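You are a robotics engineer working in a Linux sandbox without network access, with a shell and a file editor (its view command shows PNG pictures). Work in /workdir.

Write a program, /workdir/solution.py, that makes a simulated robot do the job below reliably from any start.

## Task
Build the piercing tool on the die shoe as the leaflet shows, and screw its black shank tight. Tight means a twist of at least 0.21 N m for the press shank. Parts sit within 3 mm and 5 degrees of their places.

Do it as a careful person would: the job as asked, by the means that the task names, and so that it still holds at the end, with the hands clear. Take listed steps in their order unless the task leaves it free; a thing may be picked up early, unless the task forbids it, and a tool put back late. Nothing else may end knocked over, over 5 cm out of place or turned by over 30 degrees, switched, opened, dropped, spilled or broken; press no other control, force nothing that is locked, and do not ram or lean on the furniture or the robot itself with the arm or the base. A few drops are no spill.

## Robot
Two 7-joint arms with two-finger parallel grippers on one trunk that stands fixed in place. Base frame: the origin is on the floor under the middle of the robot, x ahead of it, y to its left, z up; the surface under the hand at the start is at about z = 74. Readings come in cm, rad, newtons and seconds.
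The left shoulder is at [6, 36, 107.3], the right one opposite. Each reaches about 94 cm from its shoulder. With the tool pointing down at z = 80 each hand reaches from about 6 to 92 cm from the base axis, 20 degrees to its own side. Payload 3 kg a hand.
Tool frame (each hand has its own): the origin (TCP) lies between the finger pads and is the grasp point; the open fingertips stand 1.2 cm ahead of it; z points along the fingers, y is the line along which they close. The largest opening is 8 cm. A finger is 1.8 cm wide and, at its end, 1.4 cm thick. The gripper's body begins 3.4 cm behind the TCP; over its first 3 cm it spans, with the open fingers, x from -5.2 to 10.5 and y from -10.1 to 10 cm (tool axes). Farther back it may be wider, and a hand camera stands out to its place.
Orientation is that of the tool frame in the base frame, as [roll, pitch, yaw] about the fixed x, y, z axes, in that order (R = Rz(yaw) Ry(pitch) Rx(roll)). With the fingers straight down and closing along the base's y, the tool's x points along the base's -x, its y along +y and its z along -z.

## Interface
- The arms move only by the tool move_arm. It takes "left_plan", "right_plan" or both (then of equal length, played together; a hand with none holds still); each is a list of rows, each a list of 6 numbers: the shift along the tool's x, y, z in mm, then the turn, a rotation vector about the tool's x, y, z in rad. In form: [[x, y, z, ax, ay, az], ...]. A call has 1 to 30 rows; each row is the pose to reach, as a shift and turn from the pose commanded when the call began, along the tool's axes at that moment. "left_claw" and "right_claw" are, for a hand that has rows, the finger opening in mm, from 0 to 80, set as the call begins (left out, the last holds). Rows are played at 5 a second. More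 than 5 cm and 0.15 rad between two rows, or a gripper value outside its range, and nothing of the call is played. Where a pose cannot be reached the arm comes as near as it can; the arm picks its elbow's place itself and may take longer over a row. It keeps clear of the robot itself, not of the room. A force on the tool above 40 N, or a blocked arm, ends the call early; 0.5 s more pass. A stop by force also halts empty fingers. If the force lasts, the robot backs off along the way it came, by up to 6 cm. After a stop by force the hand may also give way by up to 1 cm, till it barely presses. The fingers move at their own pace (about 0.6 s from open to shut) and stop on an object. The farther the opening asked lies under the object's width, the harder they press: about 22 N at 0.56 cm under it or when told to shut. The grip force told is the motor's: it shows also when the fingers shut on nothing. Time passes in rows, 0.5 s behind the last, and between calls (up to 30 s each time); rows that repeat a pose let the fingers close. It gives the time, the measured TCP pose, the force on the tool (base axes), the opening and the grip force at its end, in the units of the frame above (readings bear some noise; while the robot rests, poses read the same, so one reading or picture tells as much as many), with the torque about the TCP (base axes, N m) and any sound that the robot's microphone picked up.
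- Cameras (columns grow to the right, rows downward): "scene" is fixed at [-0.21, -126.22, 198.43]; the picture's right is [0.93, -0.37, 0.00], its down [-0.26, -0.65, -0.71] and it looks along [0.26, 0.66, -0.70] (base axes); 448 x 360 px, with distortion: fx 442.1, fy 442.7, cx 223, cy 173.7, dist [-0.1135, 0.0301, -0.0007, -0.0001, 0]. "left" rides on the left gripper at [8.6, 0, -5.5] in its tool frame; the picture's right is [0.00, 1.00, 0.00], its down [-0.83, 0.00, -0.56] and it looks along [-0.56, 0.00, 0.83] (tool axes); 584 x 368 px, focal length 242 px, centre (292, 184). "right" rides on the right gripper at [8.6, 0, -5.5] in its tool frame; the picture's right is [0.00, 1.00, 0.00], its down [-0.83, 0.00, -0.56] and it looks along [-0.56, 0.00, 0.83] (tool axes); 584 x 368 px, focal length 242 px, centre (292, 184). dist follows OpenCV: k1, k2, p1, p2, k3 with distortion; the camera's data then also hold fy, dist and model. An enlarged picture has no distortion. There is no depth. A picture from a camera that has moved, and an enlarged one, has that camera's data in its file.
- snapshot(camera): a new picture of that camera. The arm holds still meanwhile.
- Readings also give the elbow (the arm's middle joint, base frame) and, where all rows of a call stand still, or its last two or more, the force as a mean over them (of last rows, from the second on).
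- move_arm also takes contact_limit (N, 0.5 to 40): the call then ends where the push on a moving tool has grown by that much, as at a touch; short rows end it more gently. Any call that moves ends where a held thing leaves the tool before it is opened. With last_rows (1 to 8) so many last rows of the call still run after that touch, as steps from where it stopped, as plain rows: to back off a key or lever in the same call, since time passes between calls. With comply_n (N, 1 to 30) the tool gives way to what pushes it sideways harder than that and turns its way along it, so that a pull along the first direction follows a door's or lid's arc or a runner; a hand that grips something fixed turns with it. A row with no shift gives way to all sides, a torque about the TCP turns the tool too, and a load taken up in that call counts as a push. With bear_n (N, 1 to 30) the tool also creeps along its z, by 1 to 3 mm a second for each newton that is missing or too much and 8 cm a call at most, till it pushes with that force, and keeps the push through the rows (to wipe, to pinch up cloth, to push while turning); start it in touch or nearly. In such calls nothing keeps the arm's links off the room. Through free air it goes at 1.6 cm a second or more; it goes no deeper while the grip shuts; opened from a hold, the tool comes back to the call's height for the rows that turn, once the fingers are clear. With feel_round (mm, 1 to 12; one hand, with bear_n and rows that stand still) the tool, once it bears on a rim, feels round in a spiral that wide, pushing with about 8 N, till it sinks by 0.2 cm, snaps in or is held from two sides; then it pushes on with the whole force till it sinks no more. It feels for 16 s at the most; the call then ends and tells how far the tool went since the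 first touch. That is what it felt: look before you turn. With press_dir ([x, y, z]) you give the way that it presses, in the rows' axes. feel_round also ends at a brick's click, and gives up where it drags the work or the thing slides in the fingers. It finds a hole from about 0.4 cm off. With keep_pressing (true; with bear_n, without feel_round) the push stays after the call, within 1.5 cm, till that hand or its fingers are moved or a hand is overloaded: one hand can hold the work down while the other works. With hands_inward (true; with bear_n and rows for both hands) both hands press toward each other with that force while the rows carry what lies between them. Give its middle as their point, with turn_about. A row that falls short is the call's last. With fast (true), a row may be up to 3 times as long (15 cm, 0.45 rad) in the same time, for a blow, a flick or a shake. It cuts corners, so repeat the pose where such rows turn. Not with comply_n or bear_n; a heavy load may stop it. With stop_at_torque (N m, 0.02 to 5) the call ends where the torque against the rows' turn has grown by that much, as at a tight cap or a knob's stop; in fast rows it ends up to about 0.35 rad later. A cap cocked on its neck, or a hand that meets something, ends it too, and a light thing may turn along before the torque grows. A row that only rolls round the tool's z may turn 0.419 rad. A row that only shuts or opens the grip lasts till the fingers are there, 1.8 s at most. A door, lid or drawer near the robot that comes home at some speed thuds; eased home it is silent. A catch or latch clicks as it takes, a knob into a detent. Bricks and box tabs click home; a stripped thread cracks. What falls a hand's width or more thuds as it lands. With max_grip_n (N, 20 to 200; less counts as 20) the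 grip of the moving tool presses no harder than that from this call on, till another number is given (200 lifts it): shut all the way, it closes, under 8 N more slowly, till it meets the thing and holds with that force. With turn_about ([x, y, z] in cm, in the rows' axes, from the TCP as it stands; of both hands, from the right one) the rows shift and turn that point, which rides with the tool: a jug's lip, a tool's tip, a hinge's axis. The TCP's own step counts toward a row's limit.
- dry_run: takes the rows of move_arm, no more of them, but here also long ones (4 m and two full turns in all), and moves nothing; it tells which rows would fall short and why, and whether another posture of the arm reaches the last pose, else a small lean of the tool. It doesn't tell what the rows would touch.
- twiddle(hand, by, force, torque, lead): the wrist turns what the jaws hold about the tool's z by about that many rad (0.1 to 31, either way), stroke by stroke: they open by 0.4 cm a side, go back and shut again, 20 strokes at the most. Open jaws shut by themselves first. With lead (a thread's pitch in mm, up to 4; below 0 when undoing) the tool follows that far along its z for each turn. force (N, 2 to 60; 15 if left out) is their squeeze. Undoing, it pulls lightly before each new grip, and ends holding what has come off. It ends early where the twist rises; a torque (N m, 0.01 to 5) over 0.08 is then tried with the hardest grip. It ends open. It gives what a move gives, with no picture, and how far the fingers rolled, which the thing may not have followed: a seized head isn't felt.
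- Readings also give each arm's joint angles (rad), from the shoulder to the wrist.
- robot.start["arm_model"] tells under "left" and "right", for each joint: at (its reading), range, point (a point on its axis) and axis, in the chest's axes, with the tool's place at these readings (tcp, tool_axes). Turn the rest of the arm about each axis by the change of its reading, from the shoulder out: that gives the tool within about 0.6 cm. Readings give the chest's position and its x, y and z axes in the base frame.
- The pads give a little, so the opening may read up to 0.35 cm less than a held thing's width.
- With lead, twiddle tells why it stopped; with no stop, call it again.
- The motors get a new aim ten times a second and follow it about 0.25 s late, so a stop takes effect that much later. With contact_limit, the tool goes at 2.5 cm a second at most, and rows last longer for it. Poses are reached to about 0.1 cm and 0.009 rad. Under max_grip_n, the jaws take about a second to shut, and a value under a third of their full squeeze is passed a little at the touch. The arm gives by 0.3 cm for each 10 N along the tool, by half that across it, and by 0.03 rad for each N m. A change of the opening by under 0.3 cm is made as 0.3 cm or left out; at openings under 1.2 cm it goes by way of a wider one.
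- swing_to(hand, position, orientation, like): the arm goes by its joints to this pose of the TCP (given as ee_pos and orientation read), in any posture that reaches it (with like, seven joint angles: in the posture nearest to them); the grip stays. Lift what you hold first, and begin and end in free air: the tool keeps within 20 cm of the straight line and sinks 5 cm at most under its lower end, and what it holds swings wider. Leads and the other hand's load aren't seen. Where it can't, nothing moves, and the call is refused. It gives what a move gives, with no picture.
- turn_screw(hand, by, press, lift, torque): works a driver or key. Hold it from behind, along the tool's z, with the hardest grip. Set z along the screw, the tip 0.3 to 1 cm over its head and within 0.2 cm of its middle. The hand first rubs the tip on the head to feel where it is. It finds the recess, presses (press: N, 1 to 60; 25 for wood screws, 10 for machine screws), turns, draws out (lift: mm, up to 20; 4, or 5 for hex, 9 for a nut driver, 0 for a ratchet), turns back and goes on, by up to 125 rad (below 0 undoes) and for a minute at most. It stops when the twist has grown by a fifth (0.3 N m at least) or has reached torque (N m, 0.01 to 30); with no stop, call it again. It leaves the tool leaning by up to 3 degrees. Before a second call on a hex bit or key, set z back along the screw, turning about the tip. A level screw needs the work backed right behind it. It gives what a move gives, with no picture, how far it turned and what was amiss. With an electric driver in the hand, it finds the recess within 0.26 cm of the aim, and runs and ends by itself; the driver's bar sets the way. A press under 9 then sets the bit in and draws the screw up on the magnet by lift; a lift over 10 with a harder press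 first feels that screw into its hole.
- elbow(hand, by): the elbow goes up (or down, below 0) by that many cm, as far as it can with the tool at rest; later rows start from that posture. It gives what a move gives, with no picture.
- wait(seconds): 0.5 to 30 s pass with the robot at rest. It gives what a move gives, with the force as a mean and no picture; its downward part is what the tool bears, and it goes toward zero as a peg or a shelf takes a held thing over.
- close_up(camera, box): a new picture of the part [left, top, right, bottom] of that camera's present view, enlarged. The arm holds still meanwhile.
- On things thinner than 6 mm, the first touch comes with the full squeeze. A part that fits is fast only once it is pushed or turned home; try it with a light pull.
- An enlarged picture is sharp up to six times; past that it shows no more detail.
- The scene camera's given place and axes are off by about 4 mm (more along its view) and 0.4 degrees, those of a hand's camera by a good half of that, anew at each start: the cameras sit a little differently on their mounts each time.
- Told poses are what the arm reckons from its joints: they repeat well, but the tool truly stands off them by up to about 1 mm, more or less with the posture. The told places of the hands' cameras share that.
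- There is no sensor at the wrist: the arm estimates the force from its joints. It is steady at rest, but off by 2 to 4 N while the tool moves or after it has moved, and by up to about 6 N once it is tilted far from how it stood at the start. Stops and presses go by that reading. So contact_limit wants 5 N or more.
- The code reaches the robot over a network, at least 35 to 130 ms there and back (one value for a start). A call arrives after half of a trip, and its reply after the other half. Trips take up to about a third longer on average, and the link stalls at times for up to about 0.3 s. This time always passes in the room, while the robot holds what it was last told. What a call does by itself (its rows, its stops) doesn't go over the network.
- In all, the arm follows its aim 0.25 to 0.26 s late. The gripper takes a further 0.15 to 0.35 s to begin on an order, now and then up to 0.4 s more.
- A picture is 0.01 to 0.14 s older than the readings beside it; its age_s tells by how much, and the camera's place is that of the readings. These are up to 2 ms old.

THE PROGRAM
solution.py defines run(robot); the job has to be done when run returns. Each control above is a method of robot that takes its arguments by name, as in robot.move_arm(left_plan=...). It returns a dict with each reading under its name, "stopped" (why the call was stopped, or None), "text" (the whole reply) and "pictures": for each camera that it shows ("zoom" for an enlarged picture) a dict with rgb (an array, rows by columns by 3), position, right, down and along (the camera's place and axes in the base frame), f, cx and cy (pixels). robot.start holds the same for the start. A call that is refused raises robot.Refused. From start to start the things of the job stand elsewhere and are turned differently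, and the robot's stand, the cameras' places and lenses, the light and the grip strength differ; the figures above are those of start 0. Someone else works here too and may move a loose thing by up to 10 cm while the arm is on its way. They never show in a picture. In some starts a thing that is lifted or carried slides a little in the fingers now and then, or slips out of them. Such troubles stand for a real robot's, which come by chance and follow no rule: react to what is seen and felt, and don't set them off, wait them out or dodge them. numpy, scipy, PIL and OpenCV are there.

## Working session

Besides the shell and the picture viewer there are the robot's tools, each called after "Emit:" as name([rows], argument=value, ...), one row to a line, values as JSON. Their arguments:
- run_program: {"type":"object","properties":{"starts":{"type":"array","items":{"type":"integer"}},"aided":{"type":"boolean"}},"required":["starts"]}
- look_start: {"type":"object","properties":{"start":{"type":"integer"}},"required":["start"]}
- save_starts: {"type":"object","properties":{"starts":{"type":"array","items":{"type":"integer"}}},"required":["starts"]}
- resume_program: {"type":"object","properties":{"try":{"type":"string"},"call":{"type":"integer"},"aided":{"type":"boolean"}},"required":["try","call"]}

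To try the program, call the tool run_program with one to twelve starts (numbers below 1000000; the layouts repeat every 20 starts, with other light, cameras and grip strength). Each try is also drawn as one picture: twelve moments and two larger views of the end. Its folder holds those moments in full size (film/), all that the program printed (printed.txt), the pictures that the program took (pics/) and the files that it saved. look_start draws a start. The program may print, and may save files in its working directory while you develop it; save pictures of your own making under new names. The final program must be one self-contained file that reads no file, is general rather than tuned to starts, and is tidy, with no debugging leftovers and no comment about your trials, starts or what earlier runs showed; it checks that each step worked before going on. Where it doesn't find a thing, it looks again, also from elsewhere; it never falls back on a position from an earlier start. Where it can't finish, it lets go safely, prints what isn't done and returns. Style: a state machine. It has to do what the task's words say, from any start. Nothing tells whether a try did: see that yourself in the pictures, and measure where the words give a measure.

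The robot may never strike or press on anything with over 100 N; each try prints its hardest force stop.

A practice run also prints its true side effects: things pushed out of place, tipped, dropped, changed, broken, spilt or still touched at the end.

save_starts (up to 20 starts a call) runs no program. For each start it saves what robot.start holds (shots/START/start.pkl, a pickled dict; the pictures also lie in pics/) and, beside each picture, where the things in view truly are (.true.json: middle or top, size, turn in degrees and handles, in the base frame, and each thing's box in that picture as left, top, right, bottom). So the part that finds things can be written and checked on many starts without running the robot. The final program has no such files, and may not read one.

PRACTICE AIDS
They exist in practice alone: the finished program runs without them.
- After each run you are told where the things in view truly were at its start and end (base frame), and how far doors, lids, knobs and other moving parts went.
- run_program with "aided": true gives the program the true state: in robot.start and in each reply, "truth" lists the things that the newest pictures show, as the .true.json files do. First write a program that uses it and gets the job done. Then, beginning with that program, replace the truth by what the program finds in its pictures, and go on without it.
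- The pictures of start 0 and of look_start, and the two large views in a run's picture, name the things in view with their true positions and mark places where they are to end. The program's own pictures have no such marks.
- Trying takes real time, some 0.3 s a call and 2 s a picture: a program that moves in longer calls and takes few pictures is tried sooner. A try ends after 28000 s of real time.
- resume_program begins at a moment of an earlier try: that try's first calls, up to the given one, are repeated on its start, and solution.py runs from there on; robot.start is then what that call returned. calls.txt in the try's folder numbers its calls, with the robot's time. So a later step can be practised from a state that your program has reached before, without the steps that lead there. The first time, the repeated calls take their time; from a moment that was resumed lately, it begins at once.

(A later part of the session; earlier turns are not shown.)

```bash
cd /workdir; cat src/a_geometry.py src/b_vision.py
```

```text
"""Builds the piercing tool on the die shoe, in the leaflet's order, and screws its shank tight.

Parts are found and measured with the hand cameras, by fitting their edges to the pictures.
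Lengths are in cm and angles in rad. A pose is a 4 x 4 matrix in the base frame unless named
otherwise; a part's own frame has its origin in the middle of its underside, z up, x lengthwise.
"""
from dataclasses import dataclass
from functools import lru_cache

import cv2
import numpy as np
from scipy.ndimage import maximum_filter
from scipy.optimize import least_squares
from scipy.spatial.transform import Rotation

# ------------------------------------------------------------------------------------ geometry

X, Y, Z = np.eye(3)
FINGERS_DOWN = np.diag([-1.0, 1.0, -1.0])
inverse = np.linalg.inv
norm = np.linalg.norm


def make_pose(position=(0, 0, 0), rotation=np.eye(3)):
    pose = np.eye(4)
    pose[:3, :3], pose[:3, 3] = rotation, position
    return pose


def turn(yaw=0.0, pitch=0.0, roll=0.0):
    return Rotation.from_euler("ZYX", [yaw, pitch, roll]).as_matrix()


def spin(yaw):
    return make_pose(rotation=turn(yaw))


def nudge(step):
    """The pose of a shift step[:3] and a rotation vector step[3:]."""
    return make_pose(step[:3], Rotation.from_rotvec(step[3:6]).as_matrix())


def as_step(pose):
    return np.r_[pose[:3, 3], Rotation.from_matrix(pose[:3, :3]).as_rotvec()]


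def shifted(pose, shift):
    return make_pose(pose[:3, 3] + shift, pose[:3, :3])


def raised_to(pose, height):
    return shifted(pose, (height - pose[2, 3]) * Z)


def apply(pose, points):
    return points @ pose[:3, :3].T + pose[:3, 3]


def wrap(angle):
    return (angle + np.pi) % (2 * np.pi) - np.pi


def heading(vector):
    return np.arctan2(vector[1], vector[0])


def tool_pose(position, yaw=0.0, pitch=0.0, roll=0.0):
    """Fingers down; a pitch above 0 leans the hand so that its camera rises."""
    return make_pose(position, turn(yaw, pitch, roll) @ FINGERS_DOWN)


def tool_angles(pose):
    return Rotation.from_matrix(pose[:3, :3] @ FINGERS_DOWN).as_euler("ZYX")


def lattice(*axes):
    return np.stack(np.meshgrid(*axes, indexing="ij"), -1).reshape(-1, len(axes))


def box_distance(points, low, high):
    gap = np.maximum(np.asarray(low) - points, points - np.asarray(high))
    return norm(np.maximum(gap, 0), axis=-1) + np.minimum(gap.max(-1), 0)


def box_skin(low, high, spacing):
    points = lattice(*[np.linspace(a, b, int(np.ceil((b - a) / spacing)) + 1) for a, b in zip(low, high)])
    return points[box_distance(points, low, high) > -1e-6]


# -------------------------------------------------------------------------------------- shapes


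class Shape:
    """A slab (length, width, height) and turned bodies, less turned holes.

    Bodies and holes are (x, profile): their place along the part and a rising list of (z, radius).
    """

    CORNER = 0.6

    def __init__(self, slab=None, bodies=(), holes=(), face_only=False):
        self.slab = slab
        self.bodies = [(x, np.array(profile)) for x, profile in bodies]
        self.holes = [(x, np.array(profile)) for x, profile in holes]
        self.barrels = [(x, r0, z0, z1) for x, profile in self.bodies
                        for (z0, r0), (z1, r1) in zip(profile, profile[1:]) if r0 == r1]
        edges = [self.circle(x, z, radius) for x, profile in self.bodies + self.holes for z, radius in profile]
        if slab:
            for along, across, half, other in ((X, Y, slab[0] / 2, slab[1] / 2), (Y, X, slab[1] / 2, slab[0] / 2)):
                for side in (-other * across, other * across):
                    for z in (0, slab[2])[face_only:]:
                        reach = (half - self.CORNER) * along
                        edges.append(self.line(side + z * Z - reach, side + z * Z + reach, int(4 * half) + 6))
        self.creases = np.concatenate(edges, axis=1)
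        self.height = self.creases[0, :, 2].max()
        self.extent = norm(self.creases[0] - self.height / 2 * Z, axis=1).max() + 0.5
        self.surface = np.concatenate([self.creases[0, ::2]] + [self.circle(x, z, radius)[0, ::4] for x, radius, z0, z1
                                                                in self.barrels for z in np.arange(z0, z1, 1.0)])
        corners = self.creases[0].min(0), self.creases[0].max(0)
        points = lattice(*[np.linspace(low, high, 13)[1::2] for low, high in zip(*corners)])
        self.filling = points if face_only else points[self.contains(points, 0.08)]

    @staticmethod
    def circle(x, z, radius):
        angle = np.linspace(0, 2 * np.pi, int(16 + 26 * radius), endpoint=False)
        out = np.outer(np.cos(angle), X) + np.outer(np.sin(angle), Y)
        return np.stack([x * X + z * Z + radius * out, np.cross(Z, out)])

    @staticmethod
    def line(start, end, count):
        return np.stack([np.linspace(start, end, count), np.tile((end - start) / norm(end - start), (count, 1))])

    def edges(self, eye):
        """Points and directions of the creases, and of the outlines as seen from the eye."""
        edges = [self.creases]
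        for x, radius, z0, z1 in self.barrels:
            sight = eye[:2] - (x, 0)
            for side in (-1, 1):
                angle = heading(sight) + side * np.arccos(radius / max(radius, norm(sight)))
                foot = np.array([x + radius * np.cos(angle), radius * np.sin(angle), 0])
                edges.append(self.line(foot + (z0 + 0.1) * Z, foot + (z1 - 0.1) * Z, int(6 + 4 * (z1 - z0))))
        return np.concatenate(edges, axis=1)

    def contains(self, points, skin=0.012):
        x, y, z = np.moveaxis(points, -1, 0)
        inside = np.zeros(x.shape, bool)
        if self.slab:
            length, width, height = self.slab
            inside |= (abs(x) < length / 2 - skin) & (abs(y) < width / 2 - skin) & (z > skin) & (z < height - skin)
        for turned, grow in ((self.bodies, -skin), (self.holes, skin)):
            for x0, profile in turned:
                within = np.hypot(x - x0, y) < np.interp(z, *profile.T) + grow
                within &= (z > profile[0, 0] - grow) & (z < profile[-1, 0] + grow)
                inside = inside | within if grow < 0 else inside & ~within
        return inside

    def distance(self, points):
        """How far points are from the shape, its holes taken as filled."""
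        gaps = []
        if self.slab:
            length, width, height = self.slab
            gaps.append(box_distance(points, (-length / 2, -width / 2, 0), (length / 2, width / 2, height)))
        for x, radius, z0, z1 in self.barrels:
            flat = np.stack([np.hypot(points[..., 0] - x, points[..., 1]), points[..., 2]], -1)
            gaps.append(box_distance(flat, (-radius, z0 - 0.15), (radius, z1 + 0.15)))
        return np.min(gaps, axis=0)


def rod(radius, height, chamfer):
    return [(0, radius - chamfer), (chamfer, radius), (height - chamfer, radius), (height, radius - chamfer)]


def bore(radius, height, chamfer=0.15):
    return [(0, radius + chamfer), (chamfer, radius), (height - chamfer, radius), (height, radius + chamfer)]


def ring(radius, height, chamfer, bore_radius, bore_chamfer):
    return Shape(bodies=[(0, rod(radius, height, chamfer))], holes=[(0, bore(bore_radius, height, bore_chamfer))])


def plate(width, height, inner, inner_radius, bodies=()):
    holes = [(x, bore(0.826, height)) for x in PILLAR_X] + [(x, bore(inner_radius, height)) for x in inner]
    return Shape((17.6, width, height), bodies, holes)


@dataclass(frozen=True, eq=False)
class Kind:
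    """A sort of thing. Heights are those of its underside, over the underside of the shoe."""

    name: str
    shape: Shape
    width: float = 0.0          # between the fingers
    grip: float = 0.0           # height of the TCP over the part's underside
    seats: tuple = ()           # places along the shoe
    seat: float = 0.0           # height when it is home
    entry: float = 0.0          # height at which it first meets its hole or pillar
    scoop: float = 0.0          # how far from its underside it is taken when it lies on its side
    slant: float = 0.0          # how far its top end dips when it lies on its side
    reversible: bool = True     # either end may be the top
    black: bool = False

    @property
    def round(self):
        return self.shape.slab is None

    def resting(self, place, yaw=0.0, lying=False):
        """Its pose when it rests, with its middle over this point of a surface."""
        if self is LEAFLET:     # leaning back from its foot at that point
            return make_pose(place, turn(yaw - np.pi / 2, 0, np.pi / 3)) @ make_pose((0, 15.3, -8.0))
        rotation = turn(yaw, lying * (np.pi / 2 + self.slant))
        middle = rotation[:, 2] * self.shape.height / 2
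        lowest = (self.shape.creases[0] @ rotation[2]).min()
        return make_pose(np.subtract(place, (middle[0], middle[1], lowest)), rotation)


PILLAR_X, PUNCH_X, BLOCK_X = (-7.0, 7.0), (-2.8, 2.8), (-7.2, -2.4, 2.4, 7.2)
SHOE = Kind("die shoe", Shape((21.0, 10.0, 2.8), holes=(
    [(x, [(0.6, 0.812), (2.65, 0.812), (2.8, 0.965)]) for x in PILLAR_X]
    + [(x, [(0.3, 0.59), (1.599, 0.59), (1.6, 1.218), (2.65, 1.218), (2.8, 1.37)]) for x in PUNCH_X])))
BLOCK = Kind("pillar block", Shape((19.0, 6.4, 3.4)))
LEAFLET = Kind("leaflet", Shape((42.0, 30.6, 8.0), face_only=True), reversible=False)
BUTTON = Kind("die button", ring(1.2, 2.4, 0.13, 0.52, 0.05), 2.4, 2.65, PUNCH_X, 1.6, 2.8, 1.7, black=True)
PILLAR = Kind("guide pillar", Shape(bodies=[(0, rod(0.8, 12.4, 0.2))]), 1.6, 11.2, PILLAR_X, 0.6, 2.8, 8.0)
COLLAR = Kind("bronze collar", ring(1.3, 1.6, 0.06, 0.82, 0.1), 2.6, 1.45, PILLAR_X, 2.8, 13.0, 1.2)
STRIPPER = Kind("yellow stripper plate", plate(4.0, 1.0, PUNCH_X, 0.568), 4.0, 1.35, (0,), 4.4, 13.0)
SPRING = Kind("red spring", ring(1.6, 3.0, 0.15, 0.845, 0.12), 3.2, 2.4, PILLAR_X, 5.4, 13.0, 2.1)
HOLDER = Kind("punch plate", plate(4.4, 1.4, PUNCH_X, 0.513, [(0, [(1.4, 0.5), (5.05, 0.5), (5.2, 0.35)])]),
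              4.4, 1.95, (0,), 8.4, 13.0, reversible=False)
PUNCH = Kind("piercing punch",
             Shape(bodies=[(0, [(0, 0.45), (0.05, 0.5), (5.249, 0.5), (5.25, 0.9), (6.22, 0.9), (6.3, 0.82)])]),
             1.8, 6.3, PUNCH_X, 4.55, 9.8, 5.9, slant=-0.077, reversible=False)
TOP = Kind("blue top plate", plate(4.4, 1.2, (0,), 0.547), 4.4, 1.4, (0,), 10.85, 13.6)
SHANK = Kind("press shank", Shape(bodies=[(0, [(0, 1.4), (1.7, 1.4), (1.701, 1.245), (3.85, 1.245), (4.0, 1.1)])],
                                  holes=[(0, [(0, 0.65), (0.15, 0.5), (2.5, 0.5)])]),
             2.5, 3.3, (0,), 12.05, 13.6, 3.2, slant=0.072, reversible=False, black=True)
LEAFLET_ORDER = (BUTTON, PILLAR, COLLAR, STRIPPER, SPRING, HOLDER, PUNCH, TOP, SHANK)
STEPS = [(kind, x) for kind in LEAFLET_ORDER for x in kind.seats]


@dataclass(eq=False)
class Thing:
    kind: Kind
    pose: np.ndarray
    built_in: bool = False

    @property
    def middle(self):
        return apply(self.pose, self.kind.shape.height / 2 * Z)

    @property
    def outline(self):
        return apply(self.pose, self.kind.shape.creases[0])

    @property
    def lying(self):
        return self.pose[2, 2] < 0.7

    @property
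    def loose(self):
        return bool(self.kind.seats) and not self.built_in

    @property
    def filling(self):
        return apply(self.pose, self.kind.shape.filling)

    def contains(self, points):
        return self.kind.shape.contains(apply(inverse(self.pose), points))

    def hides(self, points, eye):
        way = (eye - points) / norm(eye - points, axis=1, keepdims=True)
        steps = np.concatenate([np.geomspace(0.04, 1.5, 14), np.arange(2.0, 14.0, 0.5)])
        return self.contains(points[:, None] + way[:, None] * steps[:, None]).any(1)

    def distance(self, points):
        return self.kind.shape.distance(apply(inverse(self.pose), points))


# The gripper as boxes in the tool frame: body, side block, camera, its bracket; then the wrist.
GRIPPER_BOXES = (((-2.1, -10.1, -11.0), (2.1, 10.1, -3.4)), ((-5.2, -1.7, -8.3), (-2.1, 1.7, -4.5)),
                 ((8.6, -1.3, -8.4), (9.8, 1.3, -5.0)), ((7.4, -1.3, -8.0), (11.0, 1.3, -6.3)),
                 ((2.1, -0.6, -9.7), (7.4, 0.6, -7.4)))
WRIST_BOXES = (((-5.0, -5.0, -27.0), (5.0, 5.0, -11.3)), ((5.0, -7.0, -27.0), (15.0, 7.0, -14.5)))
GRIPPER_SKIN = np.concatenate([box_skin(*box, 0.9) for box in GRIPPER_BOXES]
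                              + [box_skin(*box, 2.5) for box in WRIST_BOXES])
FINGERTIP = 1.2


def finger_boxes(opening):
    half = opening / 2
    boxes = []
    for inner, outer, wide, back, front in ((0, 1.4, 0.9, -0.7, FINGERTIP), (0.8, 2.0, 1.05, -1.7, -0.7),
                                            (1.1, 2.65, 1.05, -3.4, -1.7)):
        boxes.append(((-wide, half + inner, back), (wide, half + outer, front)))
        boxes.append(((-wide, -half - outer, back), (wide, -half - inner, front)))
    return boxes


@lru_cache
def gripper_skin(opening):
    return np.concatenate([GRIPPER_SKIN] + [box_skin(low, high, 0.7) for low, high in finger_boxes(opening)])


# -------------------------------------------------------------------------------------- vision

SEEN = 0.40                 # the least score of a fit that is believed


def gradient(rgb, blur):
    image = cv2.GaussianBlur(np.log(rgb.astype(np.float32) + 25), (0, 0), blur)
    return [cv2.Sobel(image, -1, dx, 1 - dx, scale=blur / 8) for dx in (1, 0)]


def edge_field(slopes, faint):
    """The direction across the edge at each pixel, at twice its angle; length 1 where it is not faint."""
    gx, gy = slopes
    xx, yy, xy = (gx * gx).mean(2), (gy * gy).mean(2), (gx * gy).mean(2)
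    return np.dstack([xx - yy, 2 * xy]) / (xx + yy + faint ** 2)[..., None]


class View:
    """A picture with the pose of its camera, and the pose and opening of the hand that took it."""

    def __init__(self, picture, camera, tool, opening):
        self.rgb, self.focal = picture["rgb"], picture["f"]
        self.centre = np.array([picture["cx"], picture["cy"]]) - 0.5
        self.camera, self.tool, self.opening = camera, tool, opening
        self.cache = {}

    @property
    def eye(self):
        return self.camera[:3, 3]

    def project(self, points):
        local = (points - self.eye) @ self.camera[:3, :3]
        return self.centre + self.focal * local[..., :2] / np.maximum(local[..., 2:], 0.1)

    def covers(self, pixels, border=3):
        return ((pixels >= border) & (pixels <= np.array(self.rgb.shape[1::-1]) - 1 - border)).all(-1)

    def scale(self, point):
        """Pixels to the cm at that point."""
        return self.focal / max((point - self.eye) @ self.camera[:3, 2], 1.0)

    def gradient(self, blur):
        if blur not in self.cache:
            self.cache[blur] = gradient(self.rgb, blur)
        return self.cache[blur]

    def edge_field(self, blur):
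        if ("field", blur) not in self.cache:
            grain = np.percentile(np.hypot(*[part[::4, ::4] for part in self.gradient(blur)]).mean(2), 20)
            self.cache["field", blur] = edge_field(self.gradient(blur), float(np.clip(3 * grain, 0.005, 0.02)))
        return self.cache["field", blur]

    def normals(self, points, directions):
        pixels = self.project(points)
        along = self.project(points + 0.01 * directions) - pixels
        along /= norm(along, axis=-1, keepdims=True) + 1e-9
        return pixels, np.stack([-along[..., 1], along[..., 0]], -1)

    def open_to_view(self, points, others=()):
        """Which of these points lie in the picture, behind neither the fingers nor other things."""
        in_tool = inverse(self.tool)
        eye = apply(in_tool, self.eye)
        way = apply(in_tool, points) - eye + 1e-9
        seen = self.covers(self.project(points))
        for low, high in finger_boxes(self.opening):
            ends = (np.array([low, high])[:, None] + np.array([-0.08, 0.08])[:, None, None] - eye) / way
            enter, leave = ends.min(0).max(1), ends.max(0).min(1)
            seen &= (enter > leave) | (enter > 1)
        for other in others:
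            if seen.any() and other.distance(points[seen]).min() < 12:
                seen[seen] = ~other.hides(points[seen], self.eye)
        return seen

    def visible_edges(self, thing, others=()):
        """The edges of a thing that this view shows, in the thing's own frame."""
        edges = thing.kind.shape.edges(apply(inverse(thing.pose), self.eye))
        return edges[:, self.open_to_view(apply(thing.pose, edges[0]), [thing, *others])]

    def agreement(self, pose, edges, shifts, blur):
        """For each shift of the pose, how well the picture's edges run along each of these: -1 to 1."""
        points = apply(pose, edges[0])
        nx, ny = self.normals(points, edges[1] @ pose[:3, :3].T)[1].T
        pixels = self.project(points + shifts[:, None]).astype(np.float32)
        field = cv2.remap(self.edge_field(blur), pixels, None, cv2.INTER_LINEAR)
        return field[..., 0] * (nx * nx - ny * ny) + field[..., 1] * (2 * nx * ny)

    def blur_for(self, point, detail):
        return max(1.0, round(1.2 * detail * self.scale(point)) / 2)

    def match(self, pose, edges, reach):
        """The picture's edge next to each of these, within reach pixels: its place, normal and weight."""
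        pixels, normals = self.normals(apply(pose, edges[0]), edges[1] @ pose[:3, :3].T)
        offsets = np.arange(-reach, reach + 0.1, 0.25)
        probes = (pixels[:, None] + offsets[:, None] * normals[:, None]).astype(np.float32)
        gx, gy = (cv2.remap(part, probes, None, cv2.INTER_CUBIC) for part in self.gradient(1.0))
        slope = norm(gx * normals[:, None, :1] + gy * normals[:, None, 1:], axis=2) / np.sqrt(3)
        inner = slope[:, 1:-1]
        merit = inner / (inner + 0.02) * np.exp(-(offsets[1:-1] / reach) ** 2)
        merit *= (inner > slope[:, :-2]) & (inner >= slope[:, 2:])
        best = merit.argmax(1)
        strength = inner[np.arange(len(best)), best]
        weight = (merit.max(1) > 0) * strength / np.hypot(strength, 0.025)
        return pixels + offsets[best + 1, None] * normals, normals, weight


def edge_errors(view, pose, edges, found):
    """Distances in pixels between projected edges and their matches; large ones count less."""
    pixels, normals, weight = found
    error = ((view.project(apply(pose, edges[0])) - pixels) * normals).sum(1)
    return weight * error / (1 + (error / 0.8) ** 2) ** 0.3


class Sighting:
    """Fits the pose of one thing to some views of it."""

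    MIN_EDGES = 25

    def __init__(self, thing, views, others=()):
        self.kind, self.pose = thing.kind, thing.pose
        self.views, self.others = views, others
        self.renew()

    def renew(self):
        shown = [(view, view.visible_edges(Thing(self.kind, self.pose), self.others)) for view in self.views]
        self.shown = [(view, edges) for view, edges in shown if edges.shape[1] >= self.MIN_EDGES]

    def scores(self, pose, shifts, step):
        """The summed agreement of the edges for each shift; step is the finest detail that counts."""
        return sum((view.agreement(pose, edges, shifts, view.blur_for(pose[:3, 3], step)).sum(1)
                    for view, edges in self.shown), np.zeros(len(shifts)))

    @property
    def score(self):
        """Mean agreement, at most 1, of the edges that fix the thing along an axis; its worst axis counts."""
        agreed, total = np.zeros((2, 3)), np.full(3, 1e-9)
        for view, edges in self.shown:
            points = apply(self.pose, edges[0])
            pixels, normals = view.normals(points, edges[1] @ self.pose[:3, :3].T)
            moved = view.project(points + 0.01 * self.pose[:3, :3].T[:, None]) - pixels
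            weights = ((moved * normals).sum(-1) / 0.01) ** 2
            agreed += [weights @ view.agreement(self.pose, edges, np.zeros((1, 3)), view.blur_for(points[0], detail))[0]
                       for detail in (0.035, 0.09)]
            total += weights.sum(1)
        return (agreed / total).min(1).max()

    def search(self, directions, reach, axis=Z, swing=0.0):
        """Tries shifts up to reach along the directions and turns up to swing, ever more finely."""
        step = min(reach / 6, 0.12)
        size = max(1.0, norm(self.kind.shape.creases[0, :, :2], axis=1).max(), self.kind.shape.height / 2)
        while True:
            count = int(np.ceil(reach / step))
            shifts = lattice(*[np.arange(-count, count + 1) * step] * len(directions)) @ np.array(directions)
            turns = int(np.ceil(swing * size / step / 1.5))
            middle = Thing(self.kind, self.pose).middle
            poses = [make_pose(middle) @ nudge(np.r_[0, 0, 0, angle * axis]) @ make_pose(-middle) @ self.pose
                     for angle in np.linspace(-swing, swing, 2 * turns + 1)]
            scores = np.array([self.scores(pose, shifts, step) for pose in poses])
            which, where = np.unravel_index(scores.argmax(), scores.shape)
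            self.pose = shifted(poses[which], shifts[where])
            self.renew()
            if step < 0.035:
                return self
            reach, swing, step = 1.5 * step, min(swing, 2 * step / size), step / 2.5

    def refine(self, spread, frame=None):
        """Least squares; spread holds how far each shift and turn along the frame's axes may go."""
        frame = make_pose(self.pose[:3, 3]) if frame is None else frame
        start, spread = inverse(frame) @ self.pose, np.array(spread)
        step = np.zeros(6)
        for reach in (4, 2.5, 2) if self.shown else ():
            found = [view.match(self.pose, edges, reach) for view, edges in self.shown]

            def errors(trial):
                pose = frame @ nudge(trial * spread) @ start
                return np.concatenate([edge_errors(view, pose, edges, matches)
                                       for (view, edges), matches in zip(self.shown, found)] + [2 * trial])

            step = least_squares(errors, step, max_nfev=10).x
            self.pose = frame @ nudge(step * spread) @ start
        return self
```

```bash
cd /workdir; cat src/c_finder.py src/d_hand.py
```

```text
# ------------------------------------------------------------------------------- finding things


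@lru_cache
def marks(kind, lying):
    """Some edges that show from above, on a thing that rests at the origin: lengthwise ones and crosswise ones."""
    thing = Thing(kind, kind.resting((0, 0, 0), 0, lying))
    found = []
    for eye in 40 * Z + 15 * np.array([X, -X, Y, -Y]):
        points, directions = kind.shape.edges(apply(inverse(thing.pose), eye))
        points, directions = apply(thing.pose, points), directions @ thing.pose[:3, :3].T
        shows = ~thing.hides(points, eye) & (abs(directions[:, 2]) < 0.9) & (points[:, 2] < 13)
        found.append(np.c_[points, heading(directions.T)][shows])
    found = np.random.default_rng(0).permutation(np.concatenate(found))
    lengthwise = np.cos(2 * found[:, 3]) > 0
    return [found[group][:32 if kind.round else 50] for group in (lengthwise, ~lengthwise)]


class Relief:
    """The edges of several views, laid on level planes. A thing's edges coincide only at their true height."""

    CELL, LEVEL, DIRECTIONS = 0.2, 0.3, 8
    DARKNESS = DIRECTIONS       # the one response that is not an edge's

    def __init__(self, views, floor, bounds=None):
        self.floor = floor
        self.plans = [self.from_above(view) for view in views]
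        corners = np.concatenate([corners for _, corners, _ in self.plans]) if bounds is None else bounds[:, :2]
        self.low = corners.min(0) - 4
        self.size = ((corners.max(0) + 4 - self.low) / self.CELL).astype(int)
        self.fields, self.responses = {}, {}

    def from_above(self, view):
        """The view on the floor's plane, rows along x and columns along y: edge field, darkness, validity."""
        height, width = view.rgb.shape[:2]
        pixels = lattice([0, width - 1], [0, height - 1]).astype(np.float32)
        rays = np.c_[(pixels - view.centre) / view.focal, np.ones(4)] @ view.camera[:3, :3].T
        corners = view.eye[:2] + rays[:, :2] * (self.floor - view.eye[2]) / rays[:, 2:]
        cells = ((corners - corners.min(0)) * 2 / self.CELL)[:, ::-1].astype(np.float32)
        warp, size = cv2.getPerspectiveTransform(pixels, cells), tuple(cells.max(0).astype(int).tolist())
        image = cv2.warpPerspective(view.rgb, warp, size, borderMode=cv2.BORDER_REPLICATE)
        valid = cv2.warpPerspective(np.ones((height, width), np.float32), warp, size)
        darkness = np.clip(1.6 - 2.5 * image[..., 0] / np.float32(np.median(view.rgb[..., 0]) + 1), -1, 1)
        layers = np.dstack([edge_field(gradient(image, 1.4), 0.035), darkness, np.ones_like(valid)])
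        return view.eye, corners, layers * valid[..., None]

    def field(self, level):
        if level not in self.fields:
            total = np.zeros((*self.size, 4), np.float32)
            for eye, corners, layers in self.plans:
                stretch = (eye[2] - self.floor) / (eye[2] - self.floor - level * self.LEVEL)
                row, column = (eye[:2] + (self.low - eye[:2]) * stretch - corners.min(0)) * 2 / self.CELL
                total += cv2.warpAffine(layers, np.array([[2 * stretch, 0, column], [0, 2 * stretch, row]]),
                                        total.shape[1::-1], flags=cv2.INTER_LINEAR | cv2.WARP_INVERSE_MAP)
            self.fields[level] = total[..., :3] / np.maximum(total[..., 3:], 2)
        return self.fields[level]

    def nearest_direction(self, angles):
        return np.round(angles * self.DIRECTIONS / np.pi).astype(int) % self.DIRECTIONS

    def response(self, level, direction):
        """For each cell, in hundredths, how clearly an edge runs through it in that direction."""
        if (level, direction) not in self.responses:
            angle = 2 * np.pi * direction / self.DIRECTIONS
            mix = Z if direction == self.DARKNESS else np.cos(angle) * X - np.sin(angle) * Y
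            self.responses[level, direction] = (self.field(level) @ np.float32(100 * mix)).astype(np.int16)
        return self.responses[level, direction]

    def votes(self, points, directions):
        """For each cell, the mean response to these points of a thing that stands there."""
        total = np.zeros(self.size, np.int16)
        cells = np.round(points / (self.CELL, self.CELL, self.LEVEL)).astype(int)
        for (*offset, level), direction in zip(cells.tolist(), directions.tolist()):
            here, there = (tuple(slice(max(0, way * by), max(0, size + min(0, way * by)))
                                 for by, size in zip(offset, self.size)) for way in (-1, 1))
            total[here] += self.response(level, direction)[there]
        return total / np.float32(100 * len(points))

    def guesses(self, kind, lying, count):
        """The likeliest poses of a thing that rests on the floor, each with its vote."""
        span = 0.0 if kind.round and not lying else 0.7 if kind is LEAFLET else np.pi
        span *= 2 if lying and not kind.reversible else 1
        steps = max(1, int(span * norm(marks(kind, lying)[0][:, :2], axis=1).max() / 0.4))
        best, best_yaw = np.zeros((2, *self.size), np.float32)
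        for yaw in (np.arange(steps) / steps - 0.5) * span:
            one, other = (self.votes(group[:, :3] @ turn(yaw).T, self.nearest_direction(group[:, 3] + yaw))
                          for group in marks(kind, lying))
            votes = (2 * np.minimum(one, other) + one + other) / 4
            if kind.black:
                inside = Thing(kind, kind.resting((0, 0, 0), yaw, lying)).filling[::3]
                votes = 0.78 * votes + 0.22 * self.votes(inside, np.full(len(inside), self.DARKNESS))
            best_yaw[votes > best] = yaw
            best = np.maximum(best, votes)
        rows, columns = np.nonzero((best == maximum_filter(best, 9)) & (best > 0.1))
        peaks = sorted(zip(rows, columns), key=lambda peak: -best[peak])[:count]
        return [(best[peak], Thing(kind, kind.resting(np.r_[self.low + self.CELL * np.array(peak), self.floor],
                                                      best_yaw[peak], lying))) for peak in peaks]
# --------------------------------------------------------------------------------------- hands


def told_camera(picture):
    axes = np.column_stack([picture["right"], picture["down"], picture["along"]])
    return make_pose(picture["position"], Rotation.from_matrix(axes).as_matrix())


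class Hand:
    """One arm with its gripper and camera."""

    ROW_SHIFT, ROW_TURN, MOST_ROWS = 4.2, 0.13, 30
    WRIST = np.array([0, 0, -21.0])     # in the tool frame

    def __init__(self, robot, side):
        self.robot, self.side = robot, side
        self.sign = 1 if side == "left" else -1
        self.reading = robot.start
        self.aim = self.pose                                             # the pose last commanded
        model = robot.start["arm_model"][side]
        self.shoulder = np.add(robot.start["chest position"], model["point"][0])
        self.wrist_middle = self.sign * np.mean(model["range"][6])       # as a yaw, from the arm's bearing
        self.rest = tool_pose(self.shoulder + (32, self.sign * 26, 2))
        self.rest_joints = None
        self.whole_view = robot.start["pictures"][side]
        self.mount = inverse(self.pose) @ told_camera(self.whole_view)   # told camera in the tool frame
        self.offset = np.zeros(3)                                        # told camera's error, base frame
        self.lens = np.eye(4)                                            # true camera in the told one's frame
        self.shoe = None                                                 # the shoe's pose as this arm sees it

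    def read(self, name):
        return self.reading[f"{self.side}_{name}"]

    @property
    def pose(self):
        return make_pose(self.read("ee_pos"), Rotation.from_euler("xyz", self.read("orientation")).as_matrix())

    @property
    def opening(self):
        return self.read("opening")

    def bearing(self, pose):
        """The direction in which the arm reaches out to this pose."""
        return heading(apply(pose, self.WRIST) - self.shoulder)

    def strain(self, pose):
        """How awkward a pose is for this arm: 0 for an easy one, about 1 near its limits."""
        span = norm((apply(pose, self.WRIST) - self.shoulder)[:2])
        yaw, pitch, _ = tool_angles(pose)
        twist = abs(wrap(yaw - self.bearing(pose) - self.wrist_middle))
        askew = wrap(yaw - self.bearing(pose)) * (abs(pitch) > 0.3)
        return ((max(0, 38 - span) / 10) ** 2 + (max(0, span - 64) / 14) ** 2 + (max(0, twist - 1.6) / 0.7) ** 2
                + 0.1 * twist + askew ** 2)

    def coordinates(self, pose, wrist):
        """Position and angles, with the yaw counted so that the last joint comes nearest to this angle."""
        yaw, pitch, roll = tool_angles(pose)
        near = self.bearing(pose) + wrist
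        return np.r_[pose[:3, 3], near + wrap(yaw - near), pitch, roll]

    def between(self, poses, shift=ROW_SHIFT):
        """Evenly spaced poses from the commanded pose through all of these."""
        path, start = [], self.coordinates(self.aim, self.sign * self.read("joint angles")[6])
        for pose in poses:
            end = self.coordinates(pose, self.wrist_middle)
            if abs(wrap(end[3] - start[3])) < 0.1 and norm((end - start)[:2]) < 5:
                end[3] = start[3] + wrap(end[3] - start[3])
            count = int(np.ceil(max(norm((end - start)[:3]) / shift, norm((end - start)[3:]) / self.ROW_TURN, 1e-6)))
            path += [tool_pose(point[:3], *point[3:]) for point in np.linspace(start, end, count + 1)[1:]]
            start = end
        return path

    def plan(self, path):
        steps = [as_step(inverse(self.aim) @ pose) for pose in path]
        return {f"{self.side}_plan": [np.r_[10 * step[:3], step[3:]].tolist() for step in steps]}

    def note(self, reading):
        """Takes in the reply to a call after which the commanded pose is where the tool is."""
        self.reading = reading
        self.aim = self.pose

    def command(self, path, **options):
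        """One call of move_arm; False if it ended early."""
        self.note(self.robot.move_arm(**self.plan(path), **options))
        if self.reading["stopped"] or "out of reach" in self.reading["text"]:
            return False
        lag = as_step(inverse(path[-1]) @ self.pose)
        self.aim = path[-1] @ nudge(0.3 * lag * (norm(lag[:3]) < 0.25))
        return True

    def move(self, *poses, shift=ROW_SHIFT, settle=0, **options):
        """Goes through the poses; False if the robot stopped on the way."""
        path = self.between(poses, shift)
        path += [path[-1]] * settle
        return all(self.command(path[first:first + self.MOST_ROWS], **options)
                   for first in range(0, len(path), self.MOST_ROWS))

    def reaches(self, poses):
        path = self.between(poses)
        path = path[::-(len(path) // 12 + 1)][::-1]
        return "every row is in reach" in self.robot.dry_run(**self.plan(path))["text"]

    def set_fingers(self, opening, **options):
        self.command([self.aim], **{f"{self.side}_claw": float(np.clip(10 * opening, 0, 80))}, **options)

    def park(self, height):
        """Goes up to that height and aside, and into its usual posture."""
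        arrived = self.move(raised_to(self.aim, max(self.aim[2, 3], height)), self.rest)
        joints = self.read("joint angles")
        self.rest_joints = self.rest_joints or joints
        if not arrived or abs(np.subtract(joints, self.rest_joints)).max() > 0.4:
            angles = Rotation.from_matrix(self.rest[:3, :3]).as_euler("xyz")
            self.note(self.robot.swing_to(hand=self.side, position=self.rest[:3, 3].tolist(),
                                          orientation=angles.tolist(), like=self.rest_joints))

    def view_of(self, picture):
        told = shifted(told_camera(picture), -self.offset)
        return View(picture, told @ self.lens, told @ inverse(self.mount), self.opening)

    def picture(self, box):
        return self.robot.close_up(camera=self.side, box=[float(side) for side in box])["pictures"]["zoom"]

    def box_round(self, points, margin):
        """The part of the camera's present view that shows these points with a margin round them."""
        view = View(self.whole_view, self.pose @ self.mount @ self.lens, self.pose, self.opening)
        pixels = view.project((np.reshape(points, (-1, 1, 3)) + margin * np.r_[np.eye(3), -np.eye(3)]).reshape(-1, 3))
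        whole = np.array(view.rgb.shape[1::-1], float)
        low, high = np.clip(pixels.min(0), 0, whole), np.clip(pixels.max(0), 0, whole)
        size = whole * np.clip(((high - low) / whole).max(), 1 / 6, 1)
        corner = np.clip((low + high - size) / 2, 0, whole - size)
        return np.r_[corner, corner + size]

    def look(self, points, margin):
        return self.view_of(self.picture(self.box_round(points, margin)))

    def calibrate(self, shots, shoe):
        """Finds the camera's true place on the hand, and the shoe's, from (picture, tool pose) pairs."""
        told = [told_camera(picture) for picture, _ in shots]
        tools = [tool for _, tool in shots]
        tilt = Rotation.from_matrix([(inverse(t) @ c)[:3, :3] for t, c in zip(tools, told)]).mean().as_matrix()
        system = np.concatenate([np.c_[camera[:3, :3] @ tilt.T, np.eye(3)] for camera in told])
        gaps = np.concatenate([(camera - tool)[:3, 3] for camera, tool in zip(told, tools)])
        place, self.offset = np.linalg.lstsq(system, gaps, rcond=None)[0].reshape(2, 3)
        self.mount, self.lens = make_pose(place, tilt), np.eye(4)

        seen = []
        for picture, _ in shots:
            view = self.view_of(picture)
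            sighting = Sighting(Thing(SHOE, shoe), [view]).search([X, Y], 1.0, Z, 0.02)
            sighting.search([X, Y, Z], 0.5).refine([0.2, 0.2, 0.3, 0.01, 0.01, 0.01])
            if sighting.score > 0.3:
                edges = sighting.shown[0][1]
                seen.append((view, edges, view.match(sighting.pose, edges, 2)))
        if len(seen) < 0.7 * len(shots):
            return False
        spread = np.array([0.2] * 3 + [0.004] * 3 + [1.0] * 3 + [0.001, 0.001, 0.03])

        def errors(trial):
            step = trial * spread
            return np.concatenate([
                edge_errors(view, view.camera @ inverse(nudge(step[:6])) @ inverse(view.camera)
                            @ shoe @ nudge(step[6:]), edges, found) for view, edges, found in seen] + [6 * trial])

        step = least_squares(errors, np.zeros(12)).x * spread
        self.lens, self.shoe = nudge(step[:6]), shoe @ nudge(step[6:])
        return True
```

```bash
cd /workdir; cat src/e_bench.py
```

```text
# ------------------------------------------------------------------------------ room and grasps

SPARE = 1.2                 # how much wider than a part the fingers open to take it
SLACK = 0.7                 # and to let it go
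SCOOP = -0.56               # the pitch at which a lying part is taken, to be stood up
SEAT, STAND, MOVE = "seat", "stand", "move"     # what a part is picked up for


@dataclass(eq=False)
class Grasp:
    part: Thing
    aim: str
    tool: np.ndarray        # the tool's pose in the part's frame
    cost: float = 0.0
    skew: float = 0.0       # the fingers come down turned by this much, and turn the part as they shut
    by_ends: bool = False

    @property
    def pose(self):
        return self.part.pose @ self.tool @ spin(self.skew)

    @property
    def width(self):
        return self.part.kind.shape.height if self.by_ends else self.part.kind.width

    @property
    def opening(self):
        return round((self.width + SPARE) / np.cos(self.skew) + 1.8 * abs(np.tan(self.skew)), 1)


def grasps(part):
    """The ways to take a part as it rests now."""
    kind, height = part.kind, part.kind.shape.height
    if not kind.round:
        return [Grasp(part, SEAT if abs(offset) < 3.5 else MOVE, tool_pose((offset, 0, kind.grip), yaw),
                      0.15 * offset ** 2) for yaw in (0, np.pi) for offset in np.arange(-6, 7) * 0.65]
    if not part.lying:
        return [Grasp(part, SEAT, tool_pose(kind.grip * Z, yaw)) for yaw in np.arange(24) * np.pi / 12]

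    def from_above(along, yaw, pitch=0.0):
        point = apply(part.pose, along * Z)
        point[2] = part.outline[:, 2].min() + (1.7 if pitch else 1.45)
        return inverse(part.pose) @ tool_pose(point, yaw, pitch)

    ways = []
    for up in (1, -1) if kind.reversible else (1,):
        along, yaw = kind.scoop if up > 0 else height - kind.scoop, heading(-up * part.pose[:3, 2])
        ways.append(Grasp(part, STAND, from_above(along, yaw, SCOOP)))
        for side in (0, np.pi):
            ways += [Grasp(part, MOVE, from_above(along, yaw + side), 0.8 + 3 * abs(skew), skew)
                     for skew in (0, -0.3, 0.3, -0.6, 0.6)]
            if height + SPARE < 8:
                ways.append(Grasp(part, MOVE, from_above(height / 2, yaw + side + np.pi / 2), 1.6, by_ends=True))
    return ways


class Bench:
    """What stands where, and how much room that leaves."""

    def __init__(self):
        self.things = []
        self.top = 74.0     # height of the table
        self.area = None    # corners of the part of the table over which the parts were laid out

    def all_of(self, kind):
        return [thing for thing in self.things if thing.kind is kind]

    def besides(self, *things):
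        return [thing for thing in self.things if thing not in things]

    def lacking(self):
        """The kinds of which fewer are known than there must be."""
        return [kind for kind in (SHOE, LEAFLET, BLOCK, *LEAFLET_ORDER)
                if len(self.all_of(kind)) < max(1, len(kind.seats))]

    @property
    def shoe(self):
        return self.all_of(SHOE)[0]

    def seat(self, kind, x):
        return self.shoe.pose @ make_pose((x, 0, kind.seat))

    def finished_tool(self, before=None):
        """The parts in their seats: all, or those that go in before this kind."""
        count = STEPS.index((before, before.seats[0])) if before else len(STEPS)
        return [Thing(kind, self.seat(kind, x), True) for kind, x in STEPS[:count]]

    def take_stock(self, views, kinds=(LEAFLET, BLOCK, *LEAFLET_ORDER)):
        """Forgets the loose things that the views do not show in their places, and finds those that lack."""
        for thing in [thing for thing in self.things if thing.loose or thing.kind is BLOCK]:
            sighting = self.sight(thing, views)
            if len(sighting.shown) > 1 and sighting.score < SEEN:
                self.things.remove(thing)
        table = Relief(views, self.top)
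        for small in (False, True):
            wanted = [kind for kind in self.lacking() if kind in kinds and kind.round == small]
            found = [(sighting.score, sighting) for sighting in self.candidates(wanted, views, table)]
            for score, sighting in sorted(found, key=lambda pair: -pair[0]):
                thing = Thing(sighting.kind, sighting.pose)
                if score > SEEN and thing.kind in self.lacking() and not self.taken(thing):
                    self.things.append(thing)

    def candidates(self, kinds, views, table):
        """Fits of these kinds to the views: on the table, on other things and in holes that take them."""
        floors = [table] + [Relief(views, thing.pose[2, 3] + thing.kind.shape.slab[2], thing.outline)
                            for thing in self.things if kinds and not (thing.kind.round or thing.lying)]
        for kind in kinds:
            for lying in (False, True) if kind.round else (False,):
                guesses = [guess for floor in floors for guess in floor.guesses(kind, lying, 20)]
                guesses = [thing for _, thing in sorted(guesses, key=lambda guess: -guess[0])
                           if self.supported(thing) and not self.taken(thing)]
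                yield from (self.sight(thing, views) for thing in guesses[:8 if kind.round else 4])
            for block in self.all_of(BLOCK) if kind is PILLAR else ():
                yield from (self.sight(Thing(kind, block.pose @ make_pose((x, 0, 0.6))), views) for x in BLOCK_X)
            for x in kind.seats if self.all_of(SHOE) else ():
                way = kind.entry - kind.seat
                halfway = Thing(kind, shifted(self.seat(kind, x), way / 2 * Z))
                yield Sighting(halfway, views, self.things).search([Z], way / 2 + 0.2)

    def sight(self, thing, views):
        turns = thing.lying or not thing.kind.round
        views = [view for view in views if view.covers(view.project(thing.outline)).any()]
        sighting = Sighting(thing, views, self.besides(thing))
        return sighting.search([X, Y], 0.4, Z, turns * 0.4 / thing.kind.shape.extent)

    def supported(self, thing):
        foot = np.r_[thing.middle[:2], thing.outline[:, 2].min() - 0.3]
        return foot[2] < self.top or any(other.distance(foot) < 0 for other in self.things)

    def taken(self, thing):
        """Whether something else fills the room that this thing would need."""
        return any(other.contains(thing.filling).mean() > (0.3 if (thing.kind, other.kind) == (PILLAR, BLOCK) else 0.1)
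                   for other in self.things)

    @staticmethod
    def gaps(points, things, most=3.0):
        low, high = points.min(0), points.max(0)
        gaps = [most]
        for thing in things:
            if box_distance(thing.middle, low, high) < thing.kind.shape.extent + most:
                gaps.append(min(most, thing.distance(points).min()))
        return np.array(gaps)

    def crowding(self, pose, opening, things, least=0.25):
        """0 where the gripper has ample room, more as it has less, infinite where it would touch."""
        skin = apply(pose, gripper_skin(opening))
        gaps = self.gaps(skin, things, 2.5)
        if gaps.min() < least or skin[:, 2].min() < self.top + 0.05:
            return np.inf
        return 3 * ((1 - gaps / 2.5) ** 3).sum()

    def lowest_clear(self, home, kind, things):
        """The tool pose over home that is as low as the things round it allow."""
        skin = gripper_skin(kind.width + SLACK)
        lift = -0.15
        while lift < 12:
            gap = self.gaps(apply(shifted(home, lift * Z), skin), things, 1.0).min()
            if gap > 0.24:
                break
            lift += max(0.1, 0.24 - gap)
        return shifted(home, lift * Z)

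    def clear_height(self, pose, skin, things, margin):
        """The least height of this pose at which its skin is well clear of the things and the table."""
        points = apply(pose, skin)
        lift = self.top + margin - points[:, 2].min()
        while (gap := self.gaps(points + lift * Z, things).min()) < 1.8:
            lift += max(0.6, 1.8 - gap)
        return pose[2, 3] + lift

    def free_grasps(self, part, things):
        """The grasps for which there is room, each with its cost."""
        free = []
        for grasp in grasps(part):
            grasp.cost += self.crowding(grasp.pose, grasp.opening, things)
            if grasp.aim == SEAT and not part.kind.round:
                home = self.seat(part.kind, 0) @ grasp.tool
                if self.lowest_clear(home, part.kind, self.finished_tool(part.kind))[2, 3] > home[2, 3] + 0.35:
                    grasp.aim = MOVE
            grasp.cost += 3 * (grasp.aim == MOVE and not part.lying)
            if grasp.cost < np.inf:
                free.append(grasp)
        return free

    def will_be_hemmed_in(self, part):
        """Whether the growing tool would leave no room to take this part when its turn comes."""
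        fixed = [thing for thing in self.things if not thing.kind.seats]
        now, then = (min([grasp.cost for grasp in self.free_grasps(part, things) if not grasp.skew] + [np.inf])
                     for things in (fixed, fixed + self.finished_tool(part.kind)))
        return then > now + 2

    def spots(self, part, lying):
        """Poses in which the part could rest on a clear piece of the table, each with a cost."""
        others = self.besides(part) + self.finished_tool()
        low, high = self.area
        places = lattice(np.arange(low[0], high[0], 3.0), np.arange(low[1], high[1], 3.0), [self.top])
        for yaw in np.arange(16) * np.pi / 8:
            pose = part.kind.resting((0, 0, 0), yaw, lying)
            points = places[:, None] + Thing(part.kind, pose).outline[::5]
            room = np.min([thing.distance(points).min(1) for thing in others], axis=0)
            inside = -box_distance(points[..., :2], low, high).max(1)
            costs = 0.15 * np.maximum(0, 13 - room) + 0.3 * np.maximum(0, 5 - inside)
            costs += 0.01 * norm(places - part.middle, axis=1)
            for index in np.flatnonzero((room > 2) & (inside > 1)):
                yield costs[index], shifted(pose, places[index])
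```

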